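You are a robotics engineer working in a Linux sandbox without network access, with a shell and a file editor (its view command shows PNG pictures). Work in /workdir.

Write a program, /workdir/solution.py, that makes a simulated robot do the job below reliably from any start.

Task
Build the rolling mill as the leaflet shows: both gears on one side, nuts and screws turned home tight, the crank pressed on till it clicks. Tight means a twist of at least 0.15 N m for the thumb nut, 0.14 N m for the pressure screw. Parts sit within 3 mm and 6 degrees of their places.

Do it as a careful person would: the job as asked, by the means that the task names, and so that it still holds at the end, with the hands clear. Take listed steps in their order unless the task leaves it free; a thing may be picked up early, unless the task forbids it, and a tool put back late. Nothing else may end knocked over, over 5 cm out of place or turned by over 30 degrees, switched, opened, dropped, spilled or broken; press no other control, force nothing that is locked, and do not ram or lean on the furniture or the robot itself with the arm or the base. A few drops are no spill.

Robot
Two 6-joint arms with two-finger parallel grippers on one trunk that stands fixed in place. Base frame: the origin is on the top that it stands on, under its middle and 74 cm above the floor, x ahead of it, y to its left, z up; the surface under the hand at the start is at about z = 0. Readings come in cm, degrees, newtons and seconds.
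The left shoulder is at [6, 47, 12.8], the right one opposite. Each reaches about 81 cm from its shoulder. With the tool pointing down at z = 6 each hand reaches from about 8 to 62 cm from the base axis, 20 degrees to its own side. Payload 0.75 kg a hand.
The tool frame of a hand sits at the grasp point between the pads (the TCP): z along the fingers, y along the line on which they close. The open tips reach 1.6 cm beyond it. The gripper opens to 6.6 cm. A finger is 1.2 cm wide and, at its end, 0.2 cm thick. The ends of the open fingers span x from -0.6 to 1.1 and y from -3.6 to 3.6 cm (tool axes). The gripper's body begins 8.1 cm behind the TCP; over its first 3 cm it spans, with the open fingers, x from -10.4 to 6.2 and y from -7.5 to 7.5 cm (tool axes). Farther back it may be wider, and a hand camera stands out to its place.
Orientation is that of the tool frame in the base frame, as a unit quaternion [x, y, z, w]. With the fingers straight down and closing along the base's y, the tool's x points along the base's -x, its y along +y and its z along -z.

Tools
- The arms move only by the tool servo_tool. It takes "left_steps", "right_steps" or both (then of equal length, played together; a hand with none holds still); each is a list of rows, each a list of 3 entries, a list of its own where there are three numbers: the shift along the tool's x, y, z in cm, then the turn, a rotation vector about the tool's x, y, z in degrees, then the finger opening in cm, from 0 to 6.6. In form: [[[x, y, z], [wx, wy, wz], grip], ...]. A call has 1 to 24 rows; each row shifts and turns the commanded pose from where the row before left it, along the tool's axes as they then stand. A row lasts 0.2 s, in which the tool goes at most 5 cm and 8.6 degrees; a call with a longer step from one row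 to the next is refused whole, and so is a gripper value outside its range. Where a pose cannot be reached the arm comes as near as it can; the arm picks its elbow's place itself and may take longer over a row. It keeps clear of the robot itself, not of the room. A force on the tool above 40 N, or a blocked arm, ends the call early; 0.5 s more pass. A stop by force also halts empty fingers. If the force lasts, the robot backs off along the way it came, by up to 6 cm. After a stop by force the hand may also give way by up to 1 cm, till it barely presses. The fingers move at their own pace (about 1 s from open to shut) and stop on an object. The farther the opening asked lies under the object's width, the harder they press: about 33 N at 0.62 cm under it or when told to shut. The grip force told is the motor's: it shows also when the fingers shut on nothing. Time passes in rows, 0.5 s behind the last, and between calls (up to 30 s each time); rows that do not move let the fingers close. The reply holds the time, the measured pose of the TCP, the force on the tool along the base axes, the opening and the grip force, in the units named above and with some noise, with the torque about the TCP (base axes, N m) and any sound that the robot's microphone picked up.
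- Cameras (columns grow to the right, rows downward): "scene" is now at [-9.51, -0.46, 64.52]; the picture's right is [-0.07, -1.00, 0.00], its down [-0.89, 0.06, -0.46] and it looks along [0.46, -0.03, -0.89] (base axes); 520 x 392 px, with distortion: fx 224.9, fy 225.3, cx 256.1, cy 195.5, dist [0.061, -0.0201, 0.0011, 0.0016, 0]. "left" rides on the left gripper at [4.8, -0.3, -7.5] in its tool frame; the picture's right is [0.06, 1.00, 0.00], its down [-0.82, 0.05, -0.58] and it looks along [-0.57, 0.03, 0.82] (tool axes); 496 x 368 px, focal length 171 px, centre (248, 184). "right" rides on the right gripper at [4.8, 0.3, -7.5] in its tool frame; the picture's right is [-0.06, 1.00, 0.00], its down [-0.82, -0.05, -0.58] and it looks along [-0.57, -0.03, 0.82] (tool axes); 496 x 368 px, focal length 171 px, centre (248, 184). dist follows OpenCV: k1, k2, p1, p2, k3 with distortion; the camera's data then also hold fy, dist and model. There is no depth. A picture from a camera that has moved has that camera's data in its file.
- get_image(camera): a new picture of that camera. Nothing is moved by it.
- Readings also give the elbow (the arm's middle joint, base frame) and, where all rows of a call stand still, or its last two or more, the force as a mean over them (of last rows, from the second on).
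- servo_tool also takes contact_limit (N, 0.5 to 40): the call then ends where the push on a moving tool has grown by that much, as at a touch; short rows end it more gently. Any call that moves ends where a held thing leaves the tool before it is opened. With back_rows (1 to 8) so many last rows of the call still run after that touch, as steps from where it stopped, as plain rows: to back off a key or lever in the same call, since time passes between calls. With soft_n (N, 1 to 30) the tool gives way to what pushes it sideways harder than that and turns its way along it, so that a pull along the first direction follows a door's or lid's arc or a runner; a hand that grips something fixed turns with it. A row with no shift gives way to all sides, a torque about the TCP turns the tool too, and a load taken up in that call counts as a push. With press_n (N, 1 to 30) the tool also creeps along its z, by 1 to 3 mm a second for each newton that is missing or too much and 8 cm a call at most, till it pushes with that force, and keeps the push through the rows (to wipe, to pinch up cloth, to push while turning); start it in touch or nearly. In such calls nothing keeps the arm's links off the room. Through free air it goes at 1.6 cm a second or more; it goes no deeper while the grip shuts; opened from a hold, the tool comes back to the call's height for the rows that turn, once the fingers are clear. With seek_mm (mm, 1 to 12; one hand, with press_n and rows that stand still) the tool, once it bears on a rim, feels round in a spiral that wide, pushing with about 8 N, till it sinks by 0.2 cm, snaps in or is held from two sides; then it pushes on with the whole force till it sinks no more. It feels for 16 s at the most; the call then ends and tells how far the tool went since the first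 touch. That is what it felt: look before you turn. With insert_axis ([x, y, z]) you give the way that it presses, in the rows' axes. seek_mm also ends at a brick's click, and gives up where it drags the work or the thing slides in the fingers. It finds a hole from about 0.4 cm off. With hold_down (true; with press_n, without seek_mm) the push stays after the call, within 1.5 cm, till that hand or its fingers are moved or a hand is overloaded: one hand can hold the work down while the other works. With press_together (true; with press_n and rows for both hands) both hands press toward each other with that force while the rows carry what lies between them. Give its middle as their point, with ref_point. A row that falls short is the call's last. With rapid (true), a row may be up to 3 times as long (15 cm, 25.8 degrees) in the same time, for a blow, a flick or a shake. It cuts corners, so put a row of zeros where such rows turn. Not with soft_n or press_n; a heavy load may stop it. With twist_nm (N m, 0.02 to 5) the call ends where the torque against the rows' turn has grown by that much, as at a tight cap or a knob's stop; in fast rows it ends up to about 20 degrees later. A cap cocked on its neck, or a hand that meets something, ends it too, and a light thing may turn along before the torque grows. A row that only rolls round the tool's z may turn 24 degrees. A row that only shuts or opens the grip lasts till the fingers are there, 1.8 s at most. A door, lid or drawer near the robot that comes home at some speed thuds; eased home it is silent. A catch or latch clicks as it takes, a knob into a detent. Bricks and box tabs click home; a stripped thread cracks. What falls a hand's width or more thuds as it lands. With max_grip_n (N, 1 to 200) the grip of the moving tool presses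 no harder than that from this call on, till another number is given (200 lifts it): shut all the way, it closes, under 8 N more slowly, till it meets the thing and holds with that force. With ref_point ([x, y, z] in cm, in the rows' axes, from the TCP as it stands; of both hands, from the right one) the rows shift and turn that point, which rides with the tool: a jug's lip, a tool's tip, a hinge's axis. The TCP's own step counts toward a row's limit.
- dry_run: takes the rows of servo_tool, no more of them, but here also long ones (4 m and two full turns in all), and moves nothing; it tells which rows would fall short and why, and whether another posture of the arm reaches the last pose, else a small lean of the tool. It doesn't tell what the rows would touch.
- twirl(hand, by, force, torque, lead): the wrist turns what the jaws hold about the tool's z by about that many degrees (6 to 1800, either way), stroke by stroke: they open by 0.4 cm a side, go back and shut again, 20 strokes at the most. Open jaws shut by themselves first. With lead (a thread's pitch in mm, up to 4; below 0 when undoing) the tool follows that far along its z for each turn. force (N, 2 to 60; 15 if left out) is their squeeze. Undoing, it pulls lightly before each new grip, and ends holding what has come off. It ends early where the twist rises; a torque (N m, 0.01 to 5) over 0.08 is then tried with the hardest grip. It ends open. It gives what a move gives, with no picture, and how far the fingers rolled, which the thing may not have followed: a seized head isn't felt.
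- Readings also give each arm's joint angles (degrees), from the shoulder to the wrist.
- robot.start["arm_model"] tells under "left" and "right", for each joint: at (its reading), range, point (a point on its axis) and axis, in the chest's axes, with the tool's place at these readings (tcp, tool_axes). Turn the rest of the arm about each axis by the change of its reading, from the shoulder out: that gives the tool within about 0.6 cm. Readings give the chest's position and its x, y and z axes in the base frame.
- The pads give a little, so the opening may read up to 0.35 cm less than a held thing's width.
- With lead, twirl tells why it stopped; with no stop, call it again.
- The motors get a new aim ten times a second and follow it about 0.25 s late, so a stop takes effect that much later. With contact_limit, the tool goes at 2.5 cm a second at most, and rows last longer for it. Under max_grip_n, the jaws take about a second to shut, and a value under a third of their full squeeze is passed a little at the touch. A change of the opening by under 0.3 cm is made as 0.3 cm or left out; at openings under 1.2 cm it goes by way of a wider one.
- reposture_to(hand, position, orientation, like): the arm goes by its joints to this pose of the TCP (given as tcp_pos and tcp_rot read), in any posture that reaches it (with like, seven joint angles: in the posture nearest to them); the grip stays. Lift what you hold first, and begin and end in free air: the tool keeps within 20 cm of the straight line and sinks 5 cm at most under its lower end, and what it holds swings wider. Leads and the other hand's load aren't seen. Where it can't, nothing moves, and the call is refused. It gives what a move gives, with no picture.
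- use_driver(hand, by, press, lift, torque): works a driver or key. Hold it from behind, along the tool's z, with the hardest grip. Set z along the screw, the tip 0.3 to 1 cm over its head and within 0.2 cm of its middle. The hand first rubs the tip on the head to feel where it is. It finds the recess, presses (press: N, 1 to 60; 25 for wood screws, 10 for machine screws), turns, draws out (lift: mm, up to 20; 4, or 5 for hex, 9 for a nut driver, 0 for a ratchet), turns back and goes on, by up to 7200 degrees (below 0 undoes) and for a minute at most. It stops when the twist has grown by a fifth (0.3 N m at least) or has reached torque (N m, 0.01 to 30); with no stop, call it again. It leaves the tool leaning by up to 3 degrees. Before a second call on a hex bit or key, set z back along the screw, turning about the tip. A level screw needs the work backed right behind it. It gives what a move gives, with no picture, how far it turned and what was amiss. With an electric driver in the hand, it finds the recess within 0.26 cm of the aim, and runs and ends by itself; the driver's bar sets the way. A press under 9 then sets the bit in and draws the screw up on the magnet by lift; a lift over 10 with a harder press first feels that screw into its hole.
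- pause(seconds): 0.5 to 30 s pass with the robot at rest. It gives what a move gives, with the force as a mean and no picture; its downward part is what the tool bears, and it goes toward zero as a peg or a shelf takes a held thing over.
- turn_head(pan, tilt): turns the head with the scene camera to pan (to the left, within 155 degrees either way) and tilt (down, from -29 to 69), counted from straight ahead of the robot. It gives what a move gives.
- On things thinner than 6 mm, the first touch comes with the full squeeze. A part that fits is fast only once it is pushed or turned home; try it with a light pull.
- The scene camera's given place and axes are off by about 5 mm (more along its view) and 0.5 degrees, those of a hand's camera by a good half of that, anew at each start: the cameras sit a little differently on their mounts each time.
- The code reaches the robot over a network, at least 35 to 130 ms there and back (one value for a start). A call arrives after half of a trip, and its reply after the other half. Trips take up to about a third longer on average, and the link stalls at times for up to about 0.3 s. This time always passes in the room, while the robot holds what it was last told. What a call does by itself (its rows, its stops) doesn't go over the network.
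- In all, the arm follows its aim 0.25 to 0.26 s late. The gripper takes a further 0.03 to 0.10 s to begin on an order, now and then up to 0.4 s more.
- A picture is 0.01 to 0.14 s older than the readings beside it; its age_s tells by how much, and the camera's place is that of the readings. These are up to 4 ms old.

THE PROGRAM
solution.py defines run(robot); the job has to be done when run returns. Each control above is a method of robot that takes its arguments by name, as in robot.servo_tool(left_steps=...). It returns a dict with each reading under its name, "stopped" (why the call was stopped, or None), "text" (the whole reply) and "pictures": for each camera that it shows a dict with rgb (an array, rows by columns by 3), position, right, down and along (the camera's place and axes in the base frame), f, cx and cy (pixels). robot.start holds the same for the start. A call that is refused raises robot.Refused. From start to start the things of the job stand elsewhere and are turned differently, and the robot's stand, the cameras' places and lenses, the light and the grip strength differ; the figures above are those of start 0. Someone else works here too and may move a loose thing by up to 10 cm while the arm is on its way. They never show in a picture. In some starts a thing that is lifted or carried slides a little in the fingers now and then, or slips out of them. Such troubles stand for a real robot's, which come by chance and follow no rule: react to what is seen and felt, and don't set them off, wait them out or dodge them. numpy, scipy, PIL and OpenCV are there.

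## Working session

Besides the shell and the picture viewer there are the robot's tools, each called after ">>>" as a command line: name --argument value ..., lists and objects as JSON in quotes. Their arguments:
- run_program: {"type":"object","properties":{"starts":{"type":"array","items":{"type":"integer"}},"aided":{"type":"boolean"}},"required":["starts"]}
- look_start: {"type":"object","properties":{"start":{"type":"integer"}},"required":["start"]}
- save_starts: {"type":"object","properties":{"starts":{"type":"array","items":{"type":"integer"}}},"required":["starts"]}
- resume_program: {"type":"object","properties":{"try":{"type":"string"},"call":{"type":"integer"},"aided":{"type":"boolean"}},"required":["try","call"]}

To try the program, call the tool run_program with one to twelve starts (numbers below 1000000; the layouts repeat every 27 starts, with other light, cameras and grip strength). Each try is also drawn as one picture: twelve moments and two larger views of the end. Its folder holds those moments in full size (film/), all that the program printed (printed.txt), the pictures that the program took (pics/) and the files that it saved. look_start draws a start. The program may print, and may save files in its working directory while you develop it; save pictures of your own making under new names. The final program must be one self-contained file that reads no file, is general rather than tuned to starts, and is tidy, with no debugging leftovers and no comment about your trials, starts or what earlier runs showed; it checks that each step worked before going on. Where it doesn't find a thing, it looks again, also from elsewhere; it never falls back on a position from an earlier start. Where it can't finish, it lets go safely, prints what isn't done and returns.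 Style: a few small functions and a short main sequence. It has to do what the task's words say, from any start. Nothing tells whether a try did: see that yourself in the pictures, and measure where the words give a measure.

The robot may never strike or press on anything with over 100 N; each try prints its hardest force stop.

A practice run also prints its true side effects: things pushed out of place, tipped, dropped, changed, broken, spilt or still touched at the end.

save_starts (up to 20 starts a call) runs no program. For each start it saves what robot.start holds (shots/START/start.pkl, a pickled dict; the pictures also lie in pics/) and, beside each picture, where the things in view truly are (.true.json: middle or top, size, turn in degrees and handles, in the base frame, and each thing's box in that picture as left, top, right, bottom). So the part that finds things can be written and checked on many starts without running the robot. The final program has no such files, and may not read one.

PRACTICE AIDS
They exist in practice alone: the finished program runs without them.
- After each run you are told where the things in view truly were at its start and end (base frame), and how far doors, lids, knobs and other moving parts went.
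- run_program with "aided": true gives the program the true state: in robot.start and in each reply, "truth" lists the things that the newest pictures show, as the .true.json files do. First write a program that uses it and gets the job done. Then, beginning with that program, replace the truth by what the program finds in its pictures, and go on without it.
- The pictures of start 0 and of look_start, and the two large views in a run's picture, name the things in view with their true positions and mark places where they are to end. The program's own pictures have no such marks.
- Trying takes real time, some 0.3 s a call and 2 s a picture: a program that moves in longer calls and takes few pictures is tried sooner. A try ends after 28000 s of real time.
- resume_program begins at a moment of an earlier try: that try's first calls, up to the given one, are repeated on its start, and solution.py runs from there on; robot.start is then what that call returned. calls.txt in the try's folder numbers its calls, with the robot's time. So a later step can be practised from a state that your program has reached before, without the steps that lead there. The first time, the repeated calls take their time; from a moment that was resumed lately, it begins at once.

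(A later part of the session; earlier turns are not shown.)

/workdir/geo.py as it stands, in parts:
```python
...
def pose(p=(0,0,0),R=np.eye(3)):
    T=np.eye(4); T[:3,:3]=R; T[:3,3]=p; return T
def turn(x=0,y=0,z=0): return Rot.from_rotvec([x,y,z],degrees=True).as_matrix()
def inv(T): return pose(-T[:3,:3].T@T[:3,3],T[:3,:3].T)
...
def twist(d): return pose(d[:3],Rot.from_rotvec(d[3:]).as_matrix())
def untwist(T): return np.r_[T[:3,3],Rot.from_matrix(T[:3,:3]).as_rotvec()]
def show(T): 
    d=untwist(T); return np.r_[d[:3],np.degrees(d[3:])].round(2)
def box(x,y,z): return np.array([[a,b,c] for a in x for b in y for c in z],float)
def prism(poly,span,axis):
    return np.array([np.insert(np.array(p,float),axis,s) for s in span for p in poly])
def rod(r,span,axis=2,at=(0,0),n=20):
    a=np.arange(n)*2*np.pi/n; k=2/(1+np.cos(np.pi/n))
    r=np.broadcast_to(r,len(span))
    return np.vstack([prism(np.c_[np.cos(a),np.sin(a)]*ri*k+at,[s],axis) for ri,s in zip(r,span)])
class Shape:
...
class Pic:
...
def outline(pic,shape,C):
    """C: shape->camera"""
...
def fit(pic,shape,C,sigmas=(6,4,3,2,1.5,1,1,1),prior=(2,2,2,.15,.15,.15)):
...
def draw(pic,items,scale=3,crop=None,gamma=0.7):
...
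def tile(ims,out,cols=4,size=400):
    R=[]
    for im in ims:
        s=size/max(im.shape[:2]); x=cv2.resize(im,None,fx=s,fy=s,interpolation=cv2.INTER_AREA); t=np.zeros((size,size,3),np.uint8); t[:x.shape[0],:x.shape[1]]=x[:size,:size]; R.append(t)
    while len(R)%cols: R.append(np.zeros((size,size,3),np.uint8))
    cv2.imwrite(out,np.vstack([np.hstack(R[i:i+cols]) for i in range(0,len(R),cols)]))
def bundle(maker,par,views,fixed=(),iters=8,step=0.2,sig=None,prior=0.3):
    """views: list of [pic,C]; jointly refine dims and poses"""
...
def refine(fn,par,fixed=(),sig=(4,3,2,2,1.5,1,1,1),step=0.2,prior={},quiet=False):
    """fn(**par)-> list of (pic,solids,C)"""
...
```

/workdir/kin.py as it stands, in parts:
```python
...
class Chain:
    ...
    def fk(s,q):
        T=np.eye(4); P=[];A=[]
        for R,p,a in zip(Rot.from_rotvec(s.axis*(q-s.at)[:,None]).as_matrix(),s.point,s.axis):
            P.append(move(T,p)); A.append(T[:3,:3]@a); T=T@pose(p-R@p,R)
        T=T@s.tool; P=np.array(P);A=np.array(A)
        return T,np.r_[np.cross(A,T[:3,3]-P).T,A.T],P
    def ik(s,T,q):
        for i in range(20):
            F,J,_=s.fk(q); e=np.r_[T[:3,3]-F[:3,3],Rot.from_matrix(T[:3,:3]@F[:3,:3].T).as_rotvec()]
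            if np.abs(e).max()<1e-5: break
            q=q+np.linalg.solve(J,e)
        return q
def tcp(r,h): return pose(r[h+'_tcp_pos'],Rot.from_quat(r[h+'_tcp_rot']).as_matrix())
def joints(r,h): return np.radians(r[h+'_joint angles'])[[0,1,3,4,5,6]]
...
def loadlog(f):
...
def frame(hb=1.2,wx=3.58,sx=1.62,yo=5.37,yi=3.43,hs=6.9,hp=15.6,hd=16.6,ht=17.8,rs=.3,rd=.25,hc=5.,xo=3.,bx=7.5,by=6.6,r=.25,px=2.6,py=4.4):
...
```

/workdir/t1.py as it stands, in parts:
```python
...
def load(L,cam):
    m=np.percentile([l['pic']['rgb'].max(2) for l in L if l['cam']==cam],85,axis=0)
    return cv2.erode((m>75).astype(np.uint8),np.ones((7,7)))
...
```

View /workdir/v/a.png

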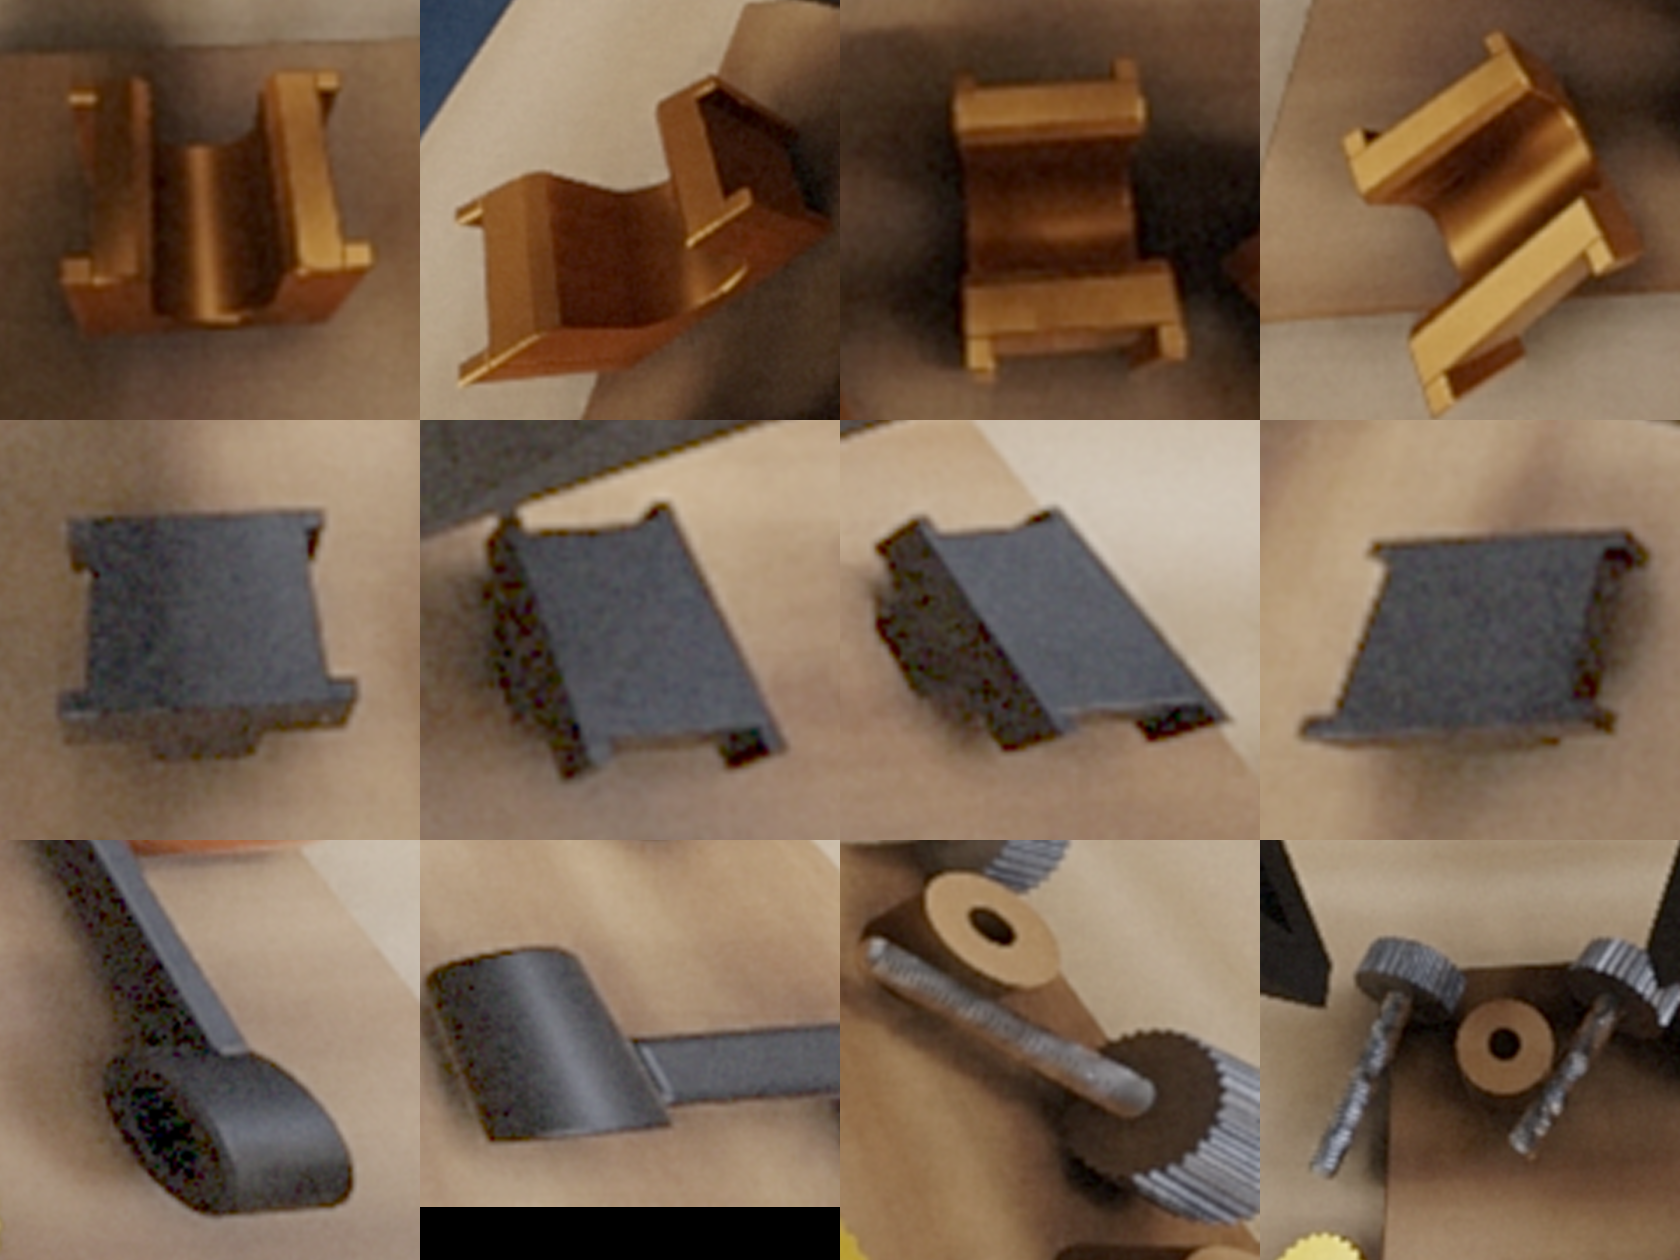

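```bash
cd /workdir && cat >> kin.py <<'E'
class Cal:
    """true tool pose from read joints: 6 offsets, base shift, 2 sags, camera mount"""
    SD=np.r_[np.radians([2,1.5,1.5,4,3,3]),.6,.6,.4,np.radians([.5,.5]),.05,.05,.05,np.radians([.3,.3,.3])]
    def __init__(s,ch,M): s.ch,s.M,s.x,s.obs=ch,M,np.zeros(17),[]
    def tool(s,q,x=None):
        x=s.x if x is None else x
        T,_,P=s.ch.fk(q); r=lambda a,b:np.hypot(*(a-b)[:2])/40; dq=x[:6].copy(); c=(P[4]+T[:3,3])/2
        dq[1]+=x[9]*(r(c,P[1])-1); dq[2]+=x[10]*(r(c,P[2])-.7)
        return pose(x[6:9])@s.ch.fk(q+dq)[0]
    def cam(s,q,x=None):
        x=s.x if x is None else x
        return s.tool(q,x)@s.M@twist(x[11:])
    def add(s,q,Tc,at):
        from scipy.optimize import least_squares
        s.obs.append((q,Tc,pose(at)))
        def res(x): return np.r_[np.ravel([untwist(inv(A)@s.cam(q,x)@inv(T)@A)/[.05,.05,.05,.004,.004,.004] for q,T,A in s.obs]),x/s.SD]
        r=least_squares(res,s.x,x_scale=s.SD,loss='soft_l1',f_scale=2,max_nfev=8); s.x=r.x
        return r.fun[:-17].reshape(-1,6)
FR=Shape(frame(),.25); F0=pose([17.5,2,0])
def search(p,sh,C0,n=14,good=.62,sd=[.3,.3,.3,.02,.02,.02]):
    best=(C0,-1,0)
    for k in range(n):
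        r=fit(p,sh,twist(np.random.randn(6)*sd*(k>0))@C0,(8,6,5,4,3,2,2,1.5,1,1))
        if r[1]>best[1]: best=r
        if best[1]>good: break
    return best
E
cat > t12.py <<'E'
from kin import *; import pickle
np.set_printoptions(suppress=True,linewidth=200,precision=2)
st,L=loadlog('runs/005_start27/log.pkl'); st=pickle.load(open('shots/27/start.pkl','rb'))
for h,idx in (('right',[11,12,13,14,15,16,17,18,19,20,21,22,7,9,10]),('left',[32,33,34,31])):
    ch=Chain(st,h); LL=[l for l in L if l['cam']==h]
    N=inv(tcp(st,h))@Pic(st['pictures'][h]).read; print(show(N))
    for l in LL: l['q']=ch.ik(l['p'].read@inv(N),joints(l['r'],h))
    cal=Cal(ch,LL[0]['M'])
    for i in idx:
        l=L[i]; C,q,n=search(l['p'],FR,inv(cal.cam(l['q']))@F0,30)
        if q>.58: r=cal.add(l['q'],F0@inv(C),[17.5,2,9]); print(i,round(q,2),n,r[-1])
        else: print(i,'bad',q,n)
    print(np.degrees(cal.x[:6]),cal.x[6:9])
    for l in LL: l['p'].T=cal.cam(l['q'])
pickle.dump(L,open('v/L27.pkl','wb'))
E
time python3 t12.py
```

```text
[  4.88   0.25  -7.54 -26.71 -28.38  90.35]
11 0.74 1167 [ 0.51 -0.17 -0.03  0.64  2.45  1.17]
12 0.64 1022 [-0.36  0.3   0.9  -0.12  0.16  0.16]
13 0.65 850 [-0.68  0.14  0.72 -0.79  0.52 -1.41]
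14 0.71 1119 [ 0.58 -0.5  -0.48  0.69 -0.12  1.26]
15 0.73 1225 [ 0.31  0.48 -0.06  0.45  0.9  -0.05]
16 0.74 1017 [ 0.38 -0.42  0.7  -0.37  0.9   0.41]
17 0.7 1089 [ 0.41 -0.21 -0.6  -0.29  0.86  0.06]
18 0.73 1048 [ 0.34 -0.44 -0.14  0.42  1.12 -0.19]
19 0.67 1027 [-0.05 -0.3  -1.36  0.41  0.92  0.13]
20 0.66 1132 [ 0.27  0.76 -0.25  0.45 -0.44  0.13]
21 0.76 1123 [ 0.63  0.16 -0.59 -0.3   0.45  0.36]
22 0.65 1117 [-0.22 -0.07 -1.67  0.59  1.08 -0.12]
7 0.83 416 [-1.68  0.46  0.02  1.68  0.81  1.6 ]
9 0.71 493 [-2.07 -0.11  2.44  2.07 -0.61  1.35]
10 0.76 638 [-1.1   0.18  0.27  0.69  0.52  0.7 ]
[ 0.47  0.76  0.01 -0.75 -2.76  0.61] [-0.59 -0.17  0.41]
[  4.69  -0.26  -7.6  -27.93 -26.22  83.68]
32 0.76 701 [ 0.15  0.25  0.66  1.31  0.45 -0.36]
33 0.83 855 [ 0.16  0.66  0.04 -1.22  0.18 -0.4 ]
34 0.63 1008 [ 0.28  0.49  0.03  0.38 -0.18  0.36]
31 0.85 1000 [ 0.4  -3.64 -1.44 -0.24 -0.87 -0.47]
[-0.41  0.25 -0.01  1.88 -1.51  0.98] [-0.37  0.43  0.39]
real	0m5.529s
user	0m5.099s
sys	0m0.395s
```

```bash
cd /workdir && cat > parts.py <<'E'
from kin import *
def both(solids,axis):
    return solids+[s*np.where(np.arange(3)==axis,-1,1) for s in solids]
def bearing(w=1.55,W=1.9,L=1.35,f=1.05,H=3.4,g=.75,zc=1.7,cx=.25,cz=.3):
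    Y=[-L,L]; a=np.radians([0,30,60,90]); arc=np.c_[g*np.sin(a),zc-g*np.cos(a)]
    S=[prism([(g,0),(w,0),(w,H),(g+cx,H),(g,H-cz)],Y,1)]
    S+=[prism([(p[0],0),(q[0],0),p,q],Y,1) for p,q in zip(arc,arc[1:])]
    return both(S+both([box([w,W],[f,L],[0,H])],1),0)
def block(w=1.55,W=1.9,L=1.35,f=1.05,H=2.2,h=1.2,t=.7,l=1.2):
    return [box([-w,w],[-L,L],[h,H]),box([-t,t],[-l,l],[0,h])]+both(both([box([w,W],[f,L],[h,H])],1),0)
def nut(r=1.08,H=1.4,h=.3):
    return [rod(r,[0,H],n=16)]
def screw(R=1.48,r=.3,a=4.9,b=5.9,c=6.,rc=1.):
    return [rod(r,[0,a],n=10),rod(R,[a,b],n=20),rod(rc,[b,c],n=16)]
def crank(R=1.2,h=2.2,A=6.2,aw=.7,y0=1.3,y1=2.1,rh=1.,H=7.3,h0=2.3,ae=6.9):
    return [rod(R,[0,h],n=20),box([R-.2,ae],[-aw,aw],[y0,y1]),rod([rh*.7,rh,rh,rh*.7],[h0,h0+.3,H-.3,H],2,(A,0),16)]
E
cat > t13.py <<'E'
from parts import *; import pickle
np.set_printoptions(suppress=True,linewidth=200,precision=2)
L=pickle.load(open('v/L27.pkl','rb')); tr=L[0]['truth']
def views(sh,poses,idx,minq=.5,minn=60):
    V=[]
    for T in poses:
        for i in idx:
            p=L[i]['p']; C0=inv(p.T)@T
            if len(outline(p,sh,C0)[0])<minn: continue
            C,q,n=fit(p,sh,C0,(4,3,2,2,1.5,1,1),(.2,.2,.2,.02,.02,.02))
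            if q>minq and np.linalg.norm(C[:3,3])<17: V.append([p,C]); print(i,round(q,2),n,show(inv(T)@p.T@C))
    return V
if __name__=='__main__':
    import inspect
    par=lambda f:{k:v.default for k,v in inspect.signature(f).parameters.items()}
    P=[pose([*t['centre'][:2],.8],turn(z=t['yaw']+90)) for t in tr[:4]]
    V=views(Shape(bearing(),.15),P,range(11))
    pb=bundle(bearing,par(bearing),V,fixed=['W'],step=.15)
    sh=Shape(bearing(**pb),.15); ims=[draw(p,[(sh,C)],6,True) for p,C in sorted(V,key=lambda v:np.linalg.norm(v[1][:3,3]))[:6]]
    P=[pose([*t['centre'][:2],.8],turn(z=t['yaw']+90)) for t in tr[4:6]]
    V=views(Shape(block(),.15),P,range(11),.3,40)
    pb=bundle(block,par(block),V,fixed=['W'],step=.15)
    sh=Shape(block(**pb),.15); ims+=[draw(p,[(sh,C)],6,True,.45) for p,C in sorted(V,key=lambda v:np.linalg.norm(v[1][:3,3]))[:6]]
    tile(ims,'v/a.png',4,400)
E
time python3 t13.py
```

```text
1 0.6 70 [ 0.11  0.08 -0.03  0.17 -0.13 -0.09]
2 0.69 106 [ 0.17  0.17  0.03 -0.35 -0.14 -0.21]
1 0.53 461 [-0.   -0.1   0.01 -0.4   0.68  0.22]
6 0.68 166 [-0.02 -0.07 -0.01 -0.09  0.04 -0.08]
{'w': '1.557±0.008', 'L': '1.346±0.014', 'f': '1.068±0.013', 'H': '3.388±0.136', 'g': '0.769±0.016', 'zc': '1.618±0.112', 'cx': '0.259±0.289', 'cz': '0.042±0.051'} inl 0.63
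2 0.58 168 [ 0.03 -0.13 -0.01  0.28  0.02  0.09]
6 0.48 98 [ 0.02 -0.1   0.04  0.39  0.2  -0.  ]
9 0.41 87 [ 0.04 -0.   -0.04 -0.41  0.17  0.09]
10 0.56 173 [ 0.   -0.12 -0.02 -0.83  0.08  0.27]
2 0.44 187 [ 0.02 -0.14  0.06  0.87  0.32  0.39]
6 0.61 115 [ 0.05 -0.11  0.1   0.86 -0.63  0.11]
8 0.47 203 [-0.06 -0.14  0.06 -0.38  0.29 -0.08]
{'w': '1.554±0.008', 'L': '1.333±0.008', 'f': '1.079±0.010', 'H': '2.145±0.061', 'h': '0.963±0.061', 't': '0.746±0.021', 'l': '1.338±0.019'} inl 0.58
real	0m1.933s
user	0m2.191s
sys	0m0.152s
```

View /workdir/v/a.png

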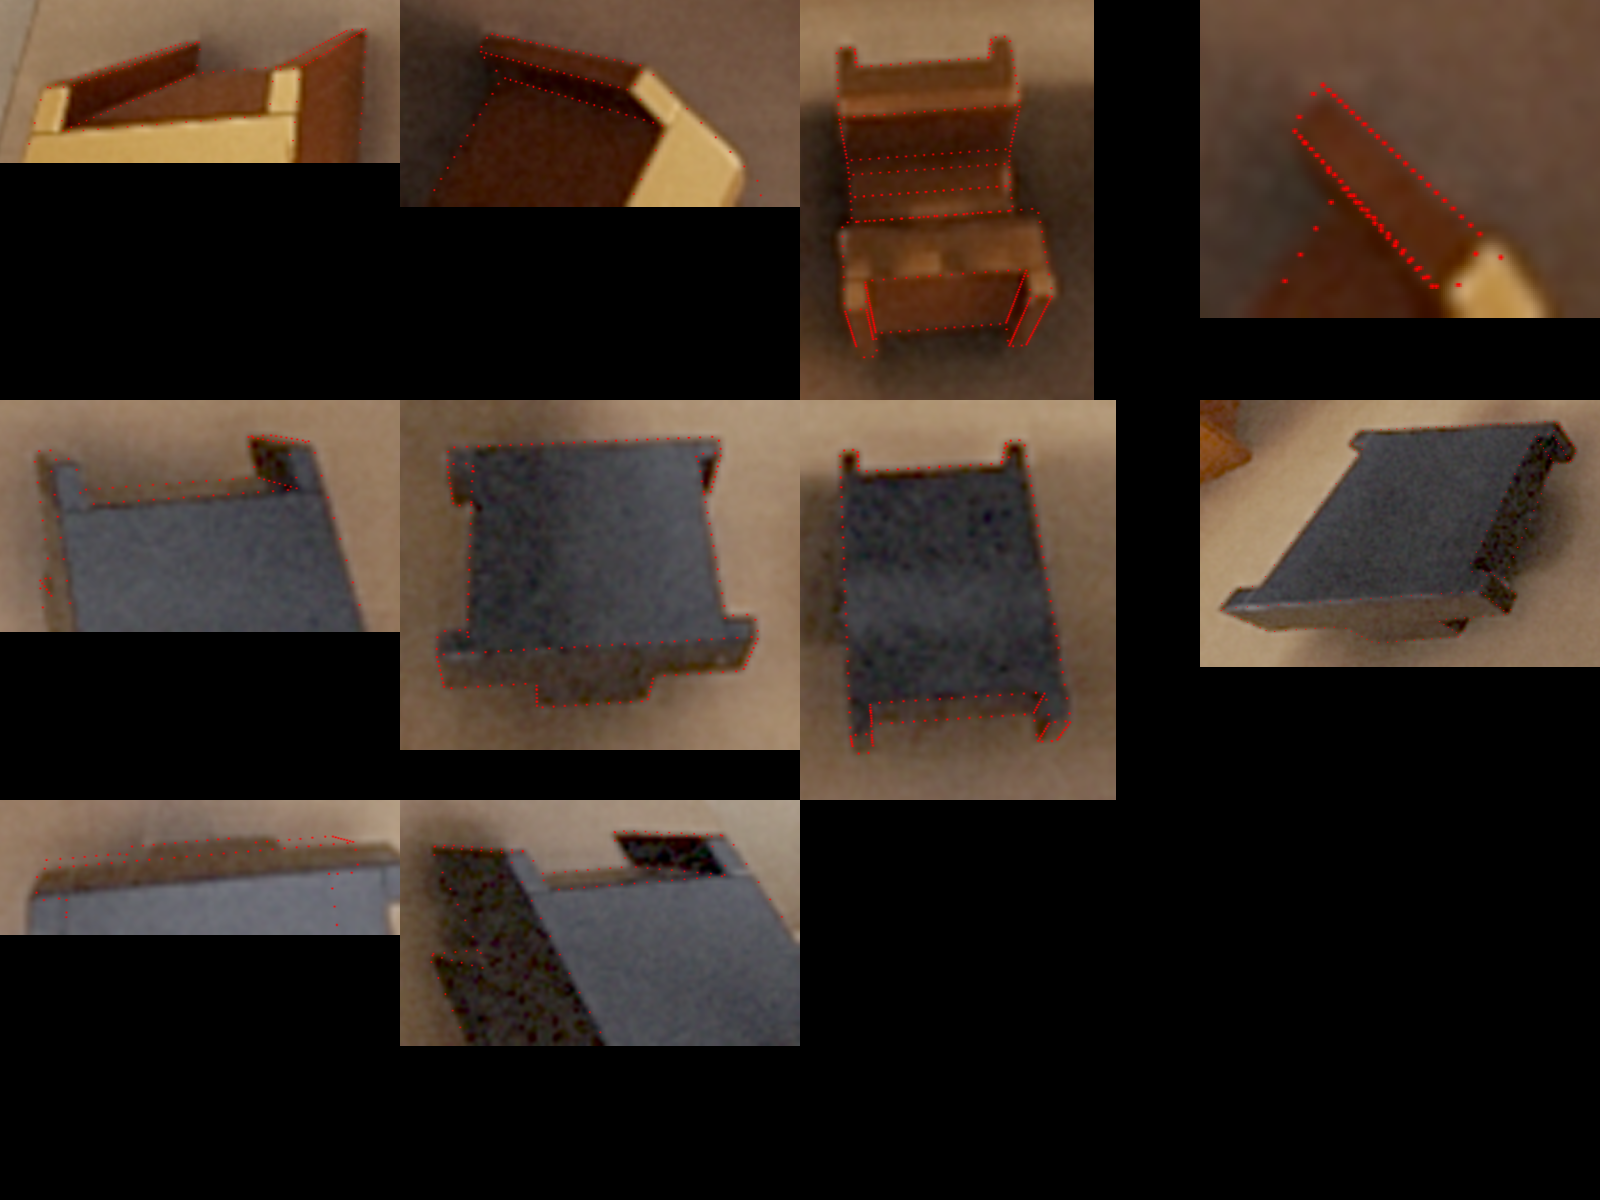

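```bash
cd /workdir && cat > t11.py <<'E'
from kin import *; import pickle
L=pickle.load(open('v/L27.pkl','rb'))
ims=[draw(L[i]['p'],[],2,[60,0,436,250],.6) for i in (24,25,26,27,28,29,30,23)]
cv2.imwrite('v/a.png',np.vstack([np.hstack(ims[i:i+2]) for i in range(0,8,2)]))
E
python3 t11.py
```

```text
(no output)
```

View /workdir/v/a.png

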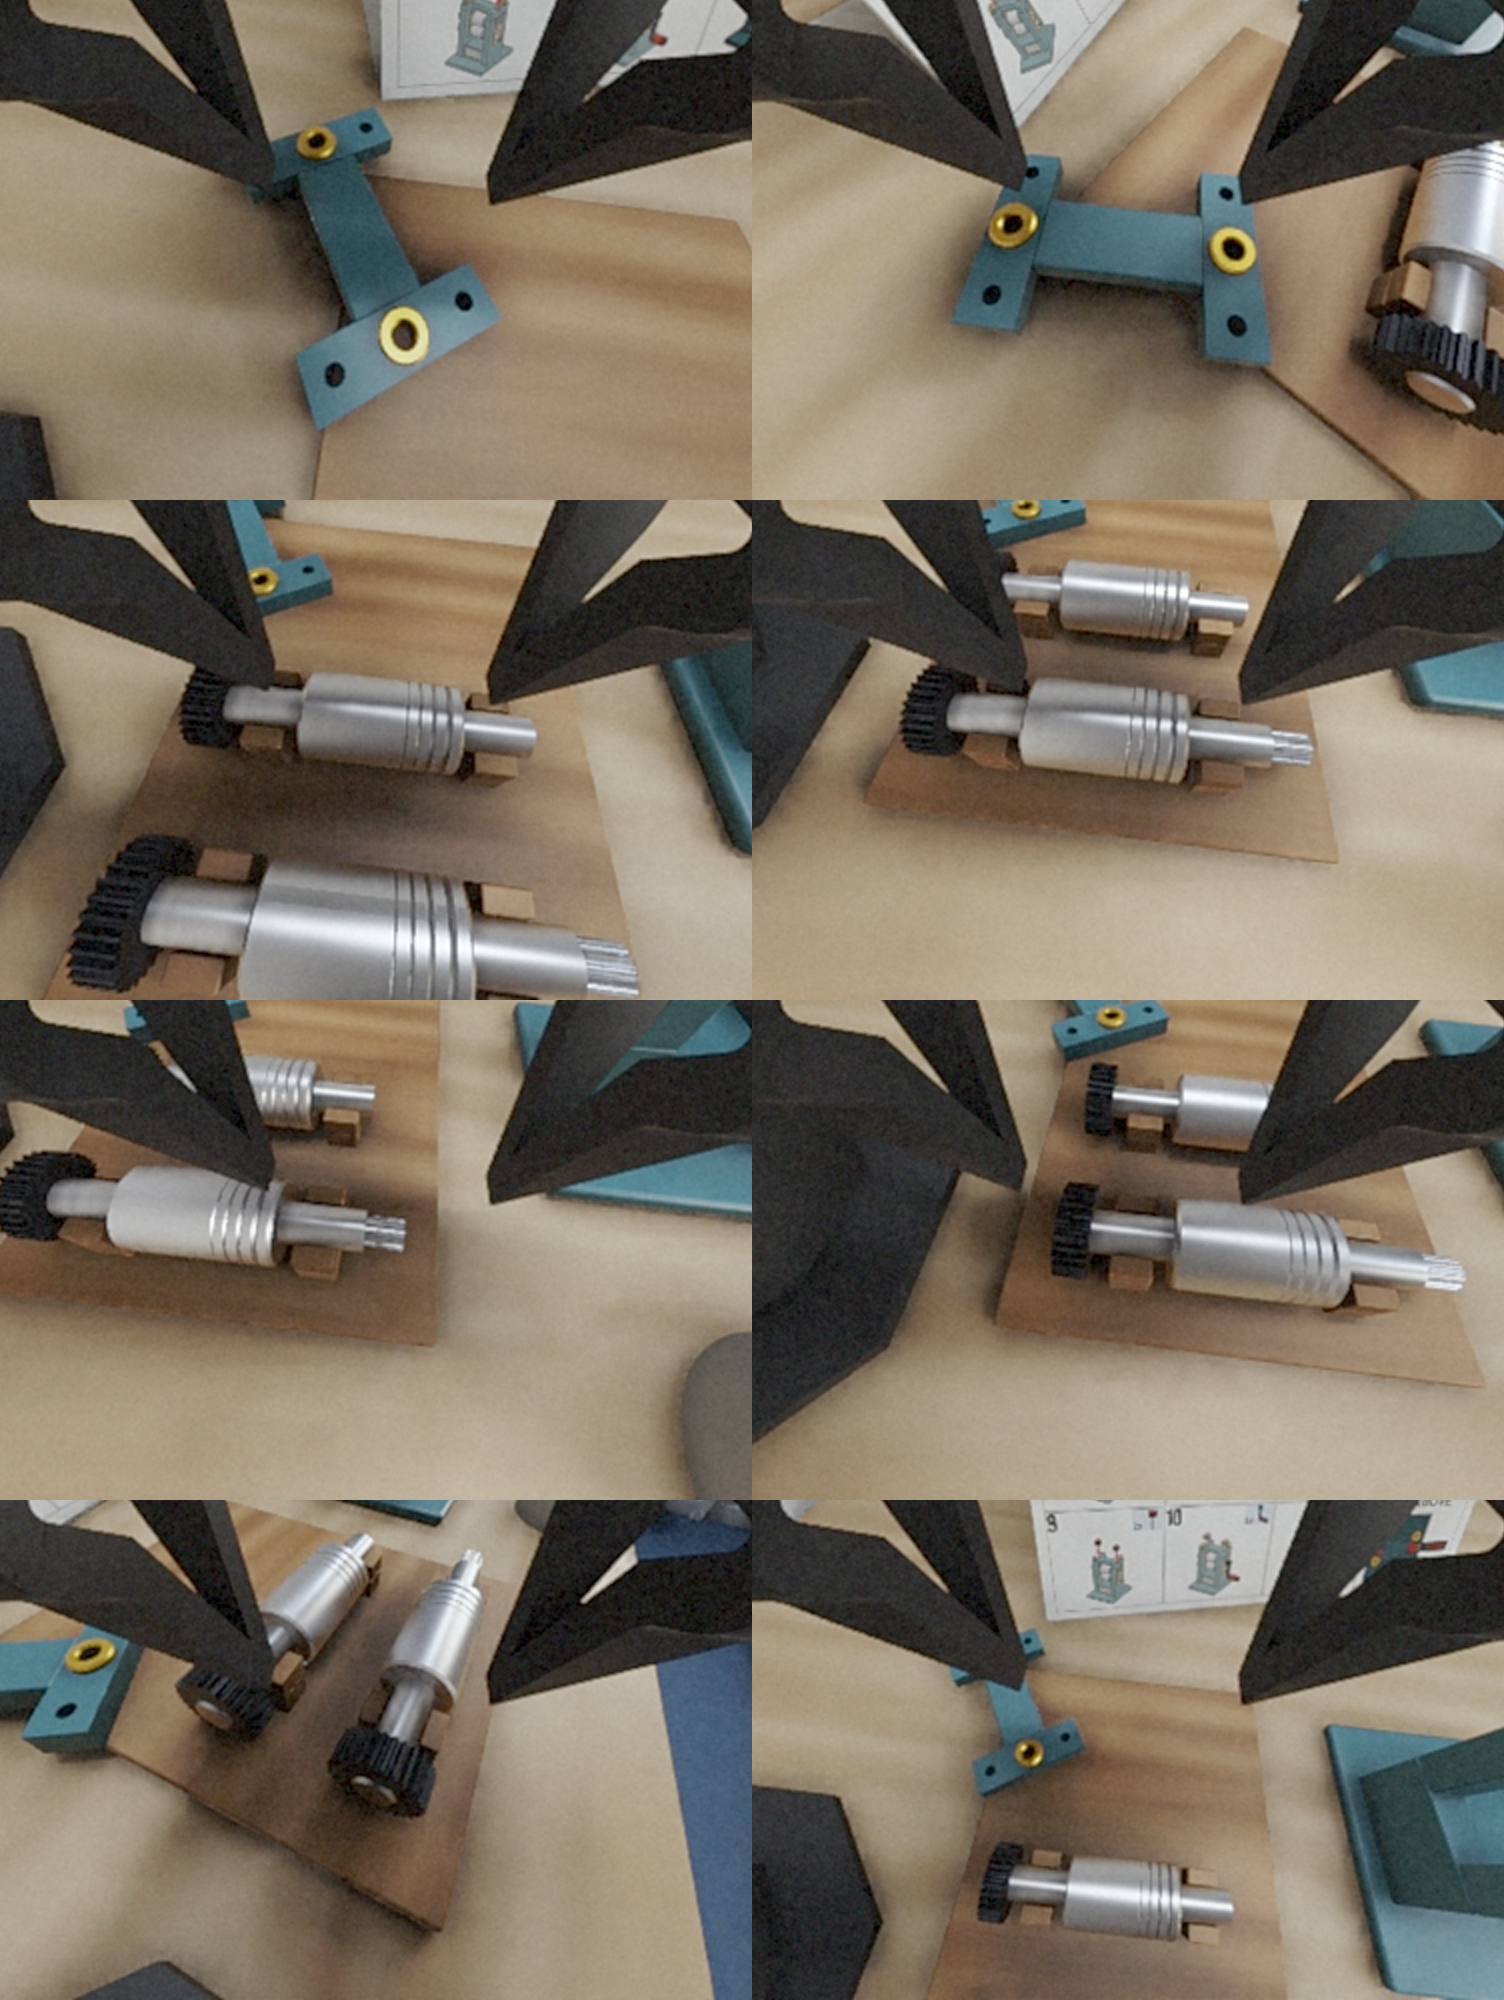

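```bash
cd /workdir && cat >> parts.py <<'E'
def roller(R=1.5,b=2.6,r=.7,G=1.7,g0=6.0,g1=7.1,e=5.8,s=7.7,rs=.55,drive=True):
    S=[rod(R,[-b,b],1),rod(r,[-e,g0],1,n=14),rod(G,[g0,g1],1)]
    return S+[rod(rs,[-s,-e],1,n=12)]*drive
def bridge(X=3.6,y0=3.3,y1=5.5,h=1.4,w=1.3,hw=1.4,rb=.8,H=1.8,rh=.33,rbh=.35):
    S=[box([-w,w],[-y0,y0],[0,hw])]+both([box([-X,X],[y0,y1],[0,h]),rod(rb,[h,H],2,(0,4.4),16)],1)
    return S+both(both([rod(rh,[h,h+.03],2,(2.6,4.4),10)],0)+[rod(rbh,[H,H+.03],2,(0,4.4),10)],1)
E
cat > t14.py <<'E'
from t13 import *; import inspect
par=lambda f:{k:v.default for k,v in inspect.signature(f).parameters.items()}
ims=[]
def go(maker,p,P,idx,fixed=(),minq=.2,g=.6,k=3,far=22):
    V=[]; sh=Shape(maker(**p),.15)
    for T in P:
        for i in idx:
            pic=L[i]['p']; C0=inv(pic.T)@T
            if len(outline(pic,sh,C0)[0])>40 and np.linalg.norm(C0[:3,3])<far: V.append((pic,T,P.index(T) if False else [id(a) for a in P].index(id(T))))
    par_={**{k:v for k,v in p.items()},**{'_%d_%d'%(j,a):0. for j in range(len(P)) for a in range(6)},**{'_c%d_%d'%(j,a):0. for j in range(len(V)) for a in range(3)}}
    pr={k:(.03 if int(k[-1])>2 else .2) for k in par_ if k[0]=='_'}; pr.update({k:.04 for k in par_ if k[:2]=='_c'})
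    def fn(**q):
        S=maker(**{k:v for k,v in q.items() if k[0]!='_'})
        return [(pic,S,pose([q['_c%d_%d'%(n,a)] for a in range(3)])@inv(pic.T)@T@twist(np.array([q['_%d_%d'%(j,a)] for a in range(6)]))) for n,(pic,T,j) in enumerate(V)]
    q=refine(fn,par_,fixed,(6,5,4,4,3,3,2,2,1.5,1,1),.15,pr); print([[round(q['_%d_%d'%(j,a)],2) for a in range(6)] for j in range(len(P))])
    W=sorted(fn(**q),key=lambda v:-len(outline(v[0],sh,v[2])[0]))[:k]; sh=Shape(W[0][1],.15)
    ims.extend(draw(pic,[(sh,C)],4,True,g) for pic,S,C in W)
t=tr[6]; go(roller,par(roller),[pose(t['centre'],turn(z=t['yaw']+90))@pose([0,.3,0])],range(23,31),['drive'])
t=tr[7]; go(roller,{**par(roller),'drive':False},[pose(t['centre'],turn(z=t['yaw']+90))@pose([0,-.65,0])],range(23,31),['drive','s','rs'],k=2)
t=tr[8]; go(bridge,par(bridge),[pose([*t['centre'][:2],.8],turn(z=t['yaw']+90))],range(23,31),k=2)
go(nut,par(nut),[pose([*t['centre'][:2],t['foot_top_z'][0]]) for t in (tr[9],tr[11])],range(11),['h'],k=1)
t=tr[13]; go(crank,par(crank),[pose(t['centre'],turn(x=90))@pose([-3,0,-3.65])],range(11),g=.45,k=4)
tile(ims,'v/a.png',4,450)
E
time python3 t14.py
```

```text
R=1.245(10) b=2.944(12) r=0.679(9) G=1.783(15) g0=5.802(23) g1=7.069(27) e=5.361(26) s=7.746(37) rs=0.748(11) inl 0.26
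[[np.float64(-0.07), np.float64(0.23), np.float64(0.1), np.float64(-0.03), np.float64(0.0), np.float64(-0.03)]]
R=1.379(10) b=2.743(12) r=0.330(9) G=1.643(14) g0=5.744(26) g1=6.968(22) e=6.081(42) inl 0.32
[[np.float64(-0.13), np.float64(0.33), np.float64(0.04), np.float64(0.0), np.float64(0.01), np.float64(-0.07)]]
X=3.586(10) y0=3.303(9) y1=5.491(11) h=1.370(42) w=1.359(8) hw=1.412(52) rb=0.826(8) H=1.762(49) rh=0.336(8) rbh=0.465(9) inl 0.73
[[np.float64(-0.13), np.float64(0.18), np.float64(0.22), np.float64(0.0), np.float64(0.01), np.float64(-0.0)]]
r=1.105(4) H=1.086(24) inl 0.75
[[np.float64(-0.02), np.float64(-0.03), np.float64(0.23), np.float64(0.01), np.float64(0.02), np.float64(0.0)], [np.float64(0.02), np.float64(-0.09), np.float64(0.34), np.float64(-0.0), np.float64(0.0), np.float64(0.0)]]
R=1.151(7) h=2.045(13) A=5.982(19) aw=0.730(11) y0=1.127(14) y1=1.837(14) rh=1.173(6) H=7.250(25) h0=1.889(19) ae=6.749(23) inl 0.63
[[np.float64(0.01), np.float64(0.07), np.float64(0.19), np.float64(0.0), np.float64(0.01), np.float64(-0.01)]]
real	0m5.375s
user	0m8.972s
sys	0m0.199s
```

View /workdir/v/a.png

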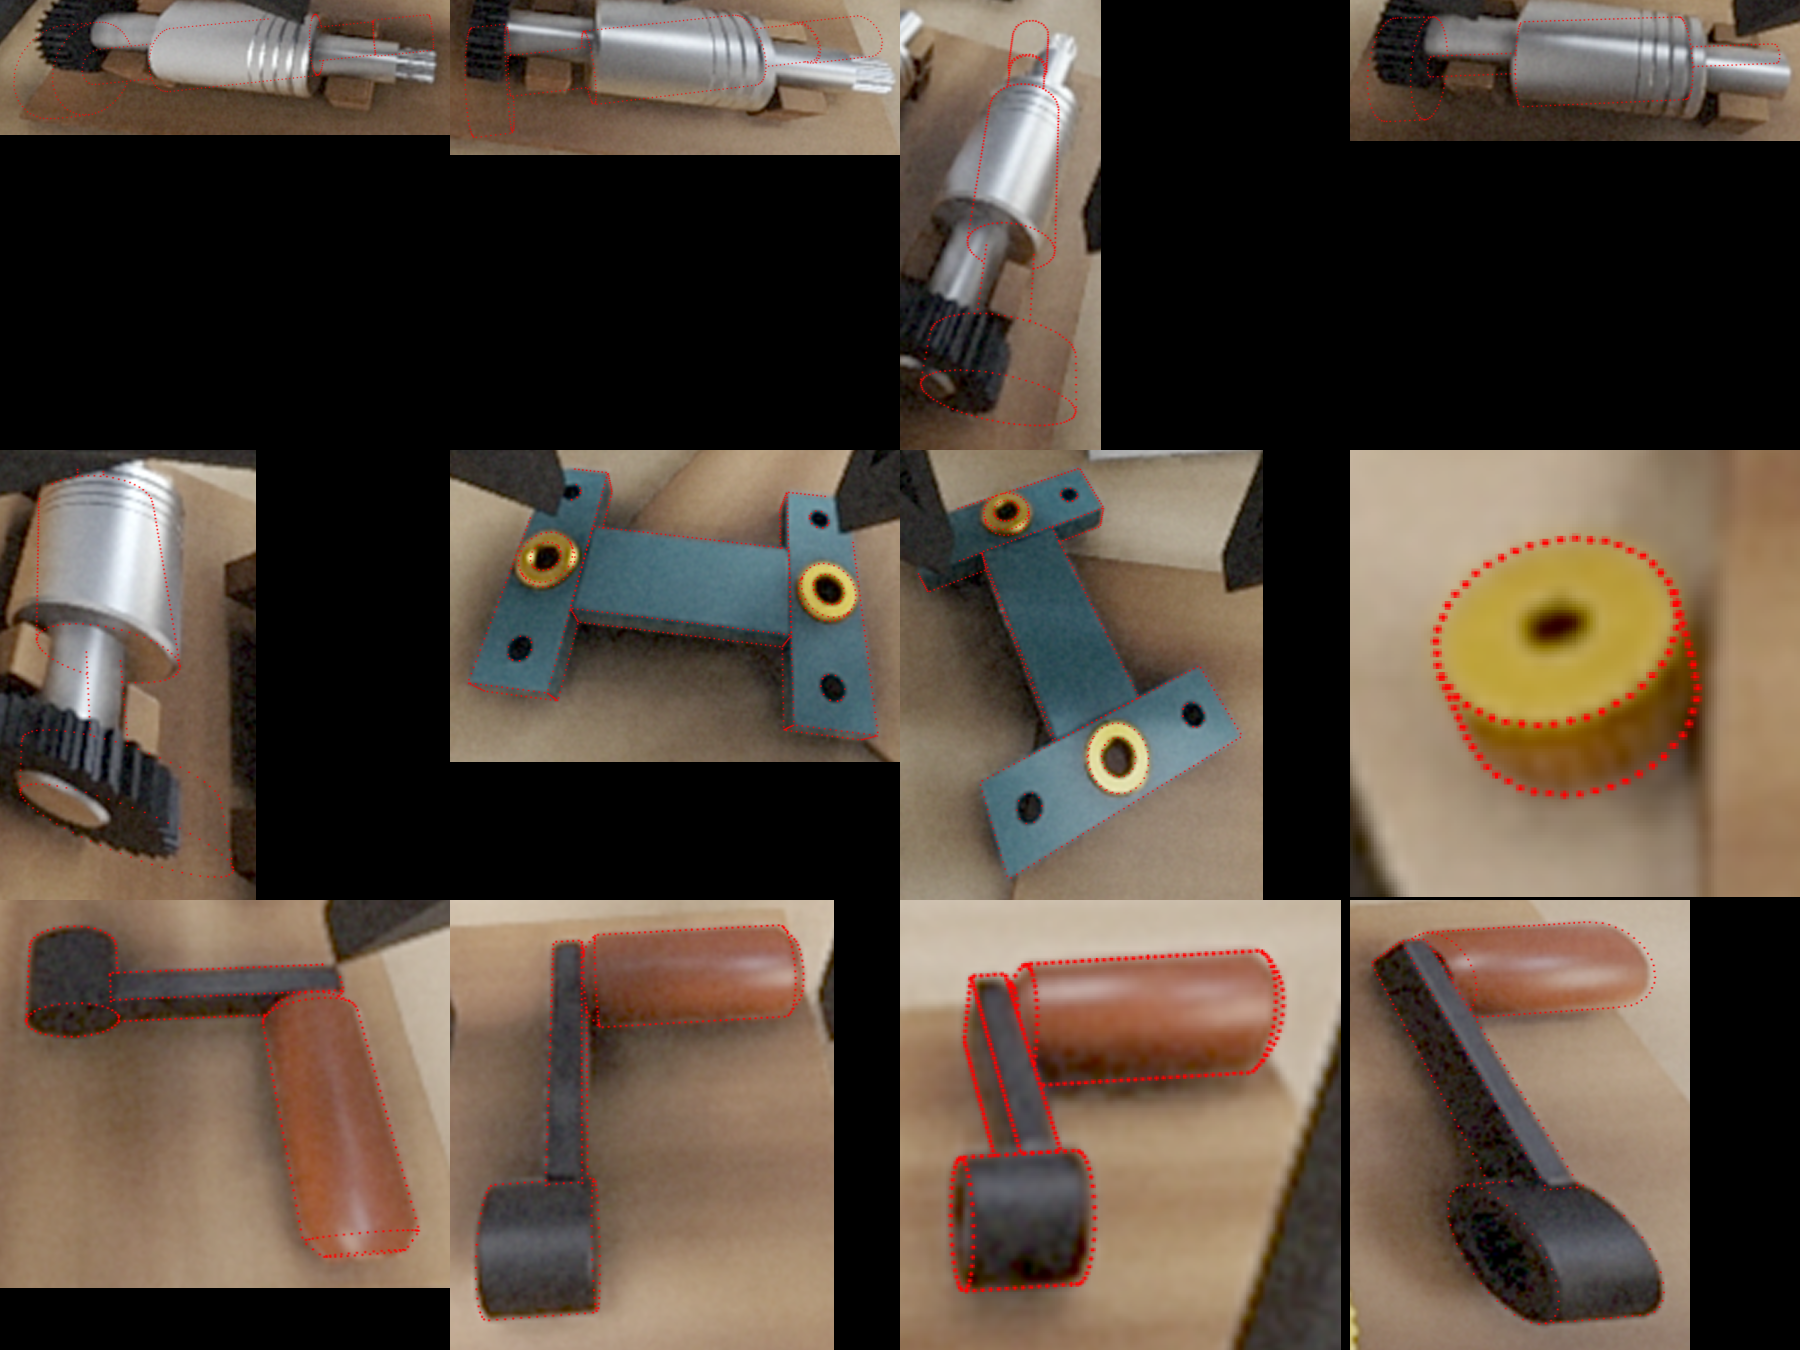

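```bash
cd /workdir && python3 - <<'E'
s=open('t14.py').read()
s=s[:s.index("t=tr[6]")]+'''
t=tr[6]; go(roller,par(roller),[pose(t['centre'],turn(z=0))@pose([0,.3,0])],range(23,31),['drive'],k=4)
t=tr[7]; go(roller,{**par(roller),'drive':False},[pose(t['centre'],turn(z=0))@pose([0,-.65,0])],range(23,31),['drive','s','rs'],k=2)
tile(ims,'v/a.png',3,560)
'''
open('t15.py','w').write(s)
E
python3 t15.py
```

```text
R=1.676(7) b=2.691(10) r=0.773(6) G=1.774(8) g0=5.877(20) g1=7.025(23) e=6.371(24) s=7.898(30) rs=0.490(10) inl 0.62
[[np.float64(0.05), np.float64(0.3), np.float64(0.12), np.float64(-0.0), np.float64(0.01), np.float64(-0.0)]]
R=1.706(6) b=2.705(10) r=0.485(8) G=1.778(10) g0=5.896(19) g1=7.023(18) e=6.023(37) inl 0.63
[[np.float64(0.08), np.float64(0.26), np.float64(0.12), np.float64(0.0), np.float64(-0.02), np.float64(-0.0)]]
```

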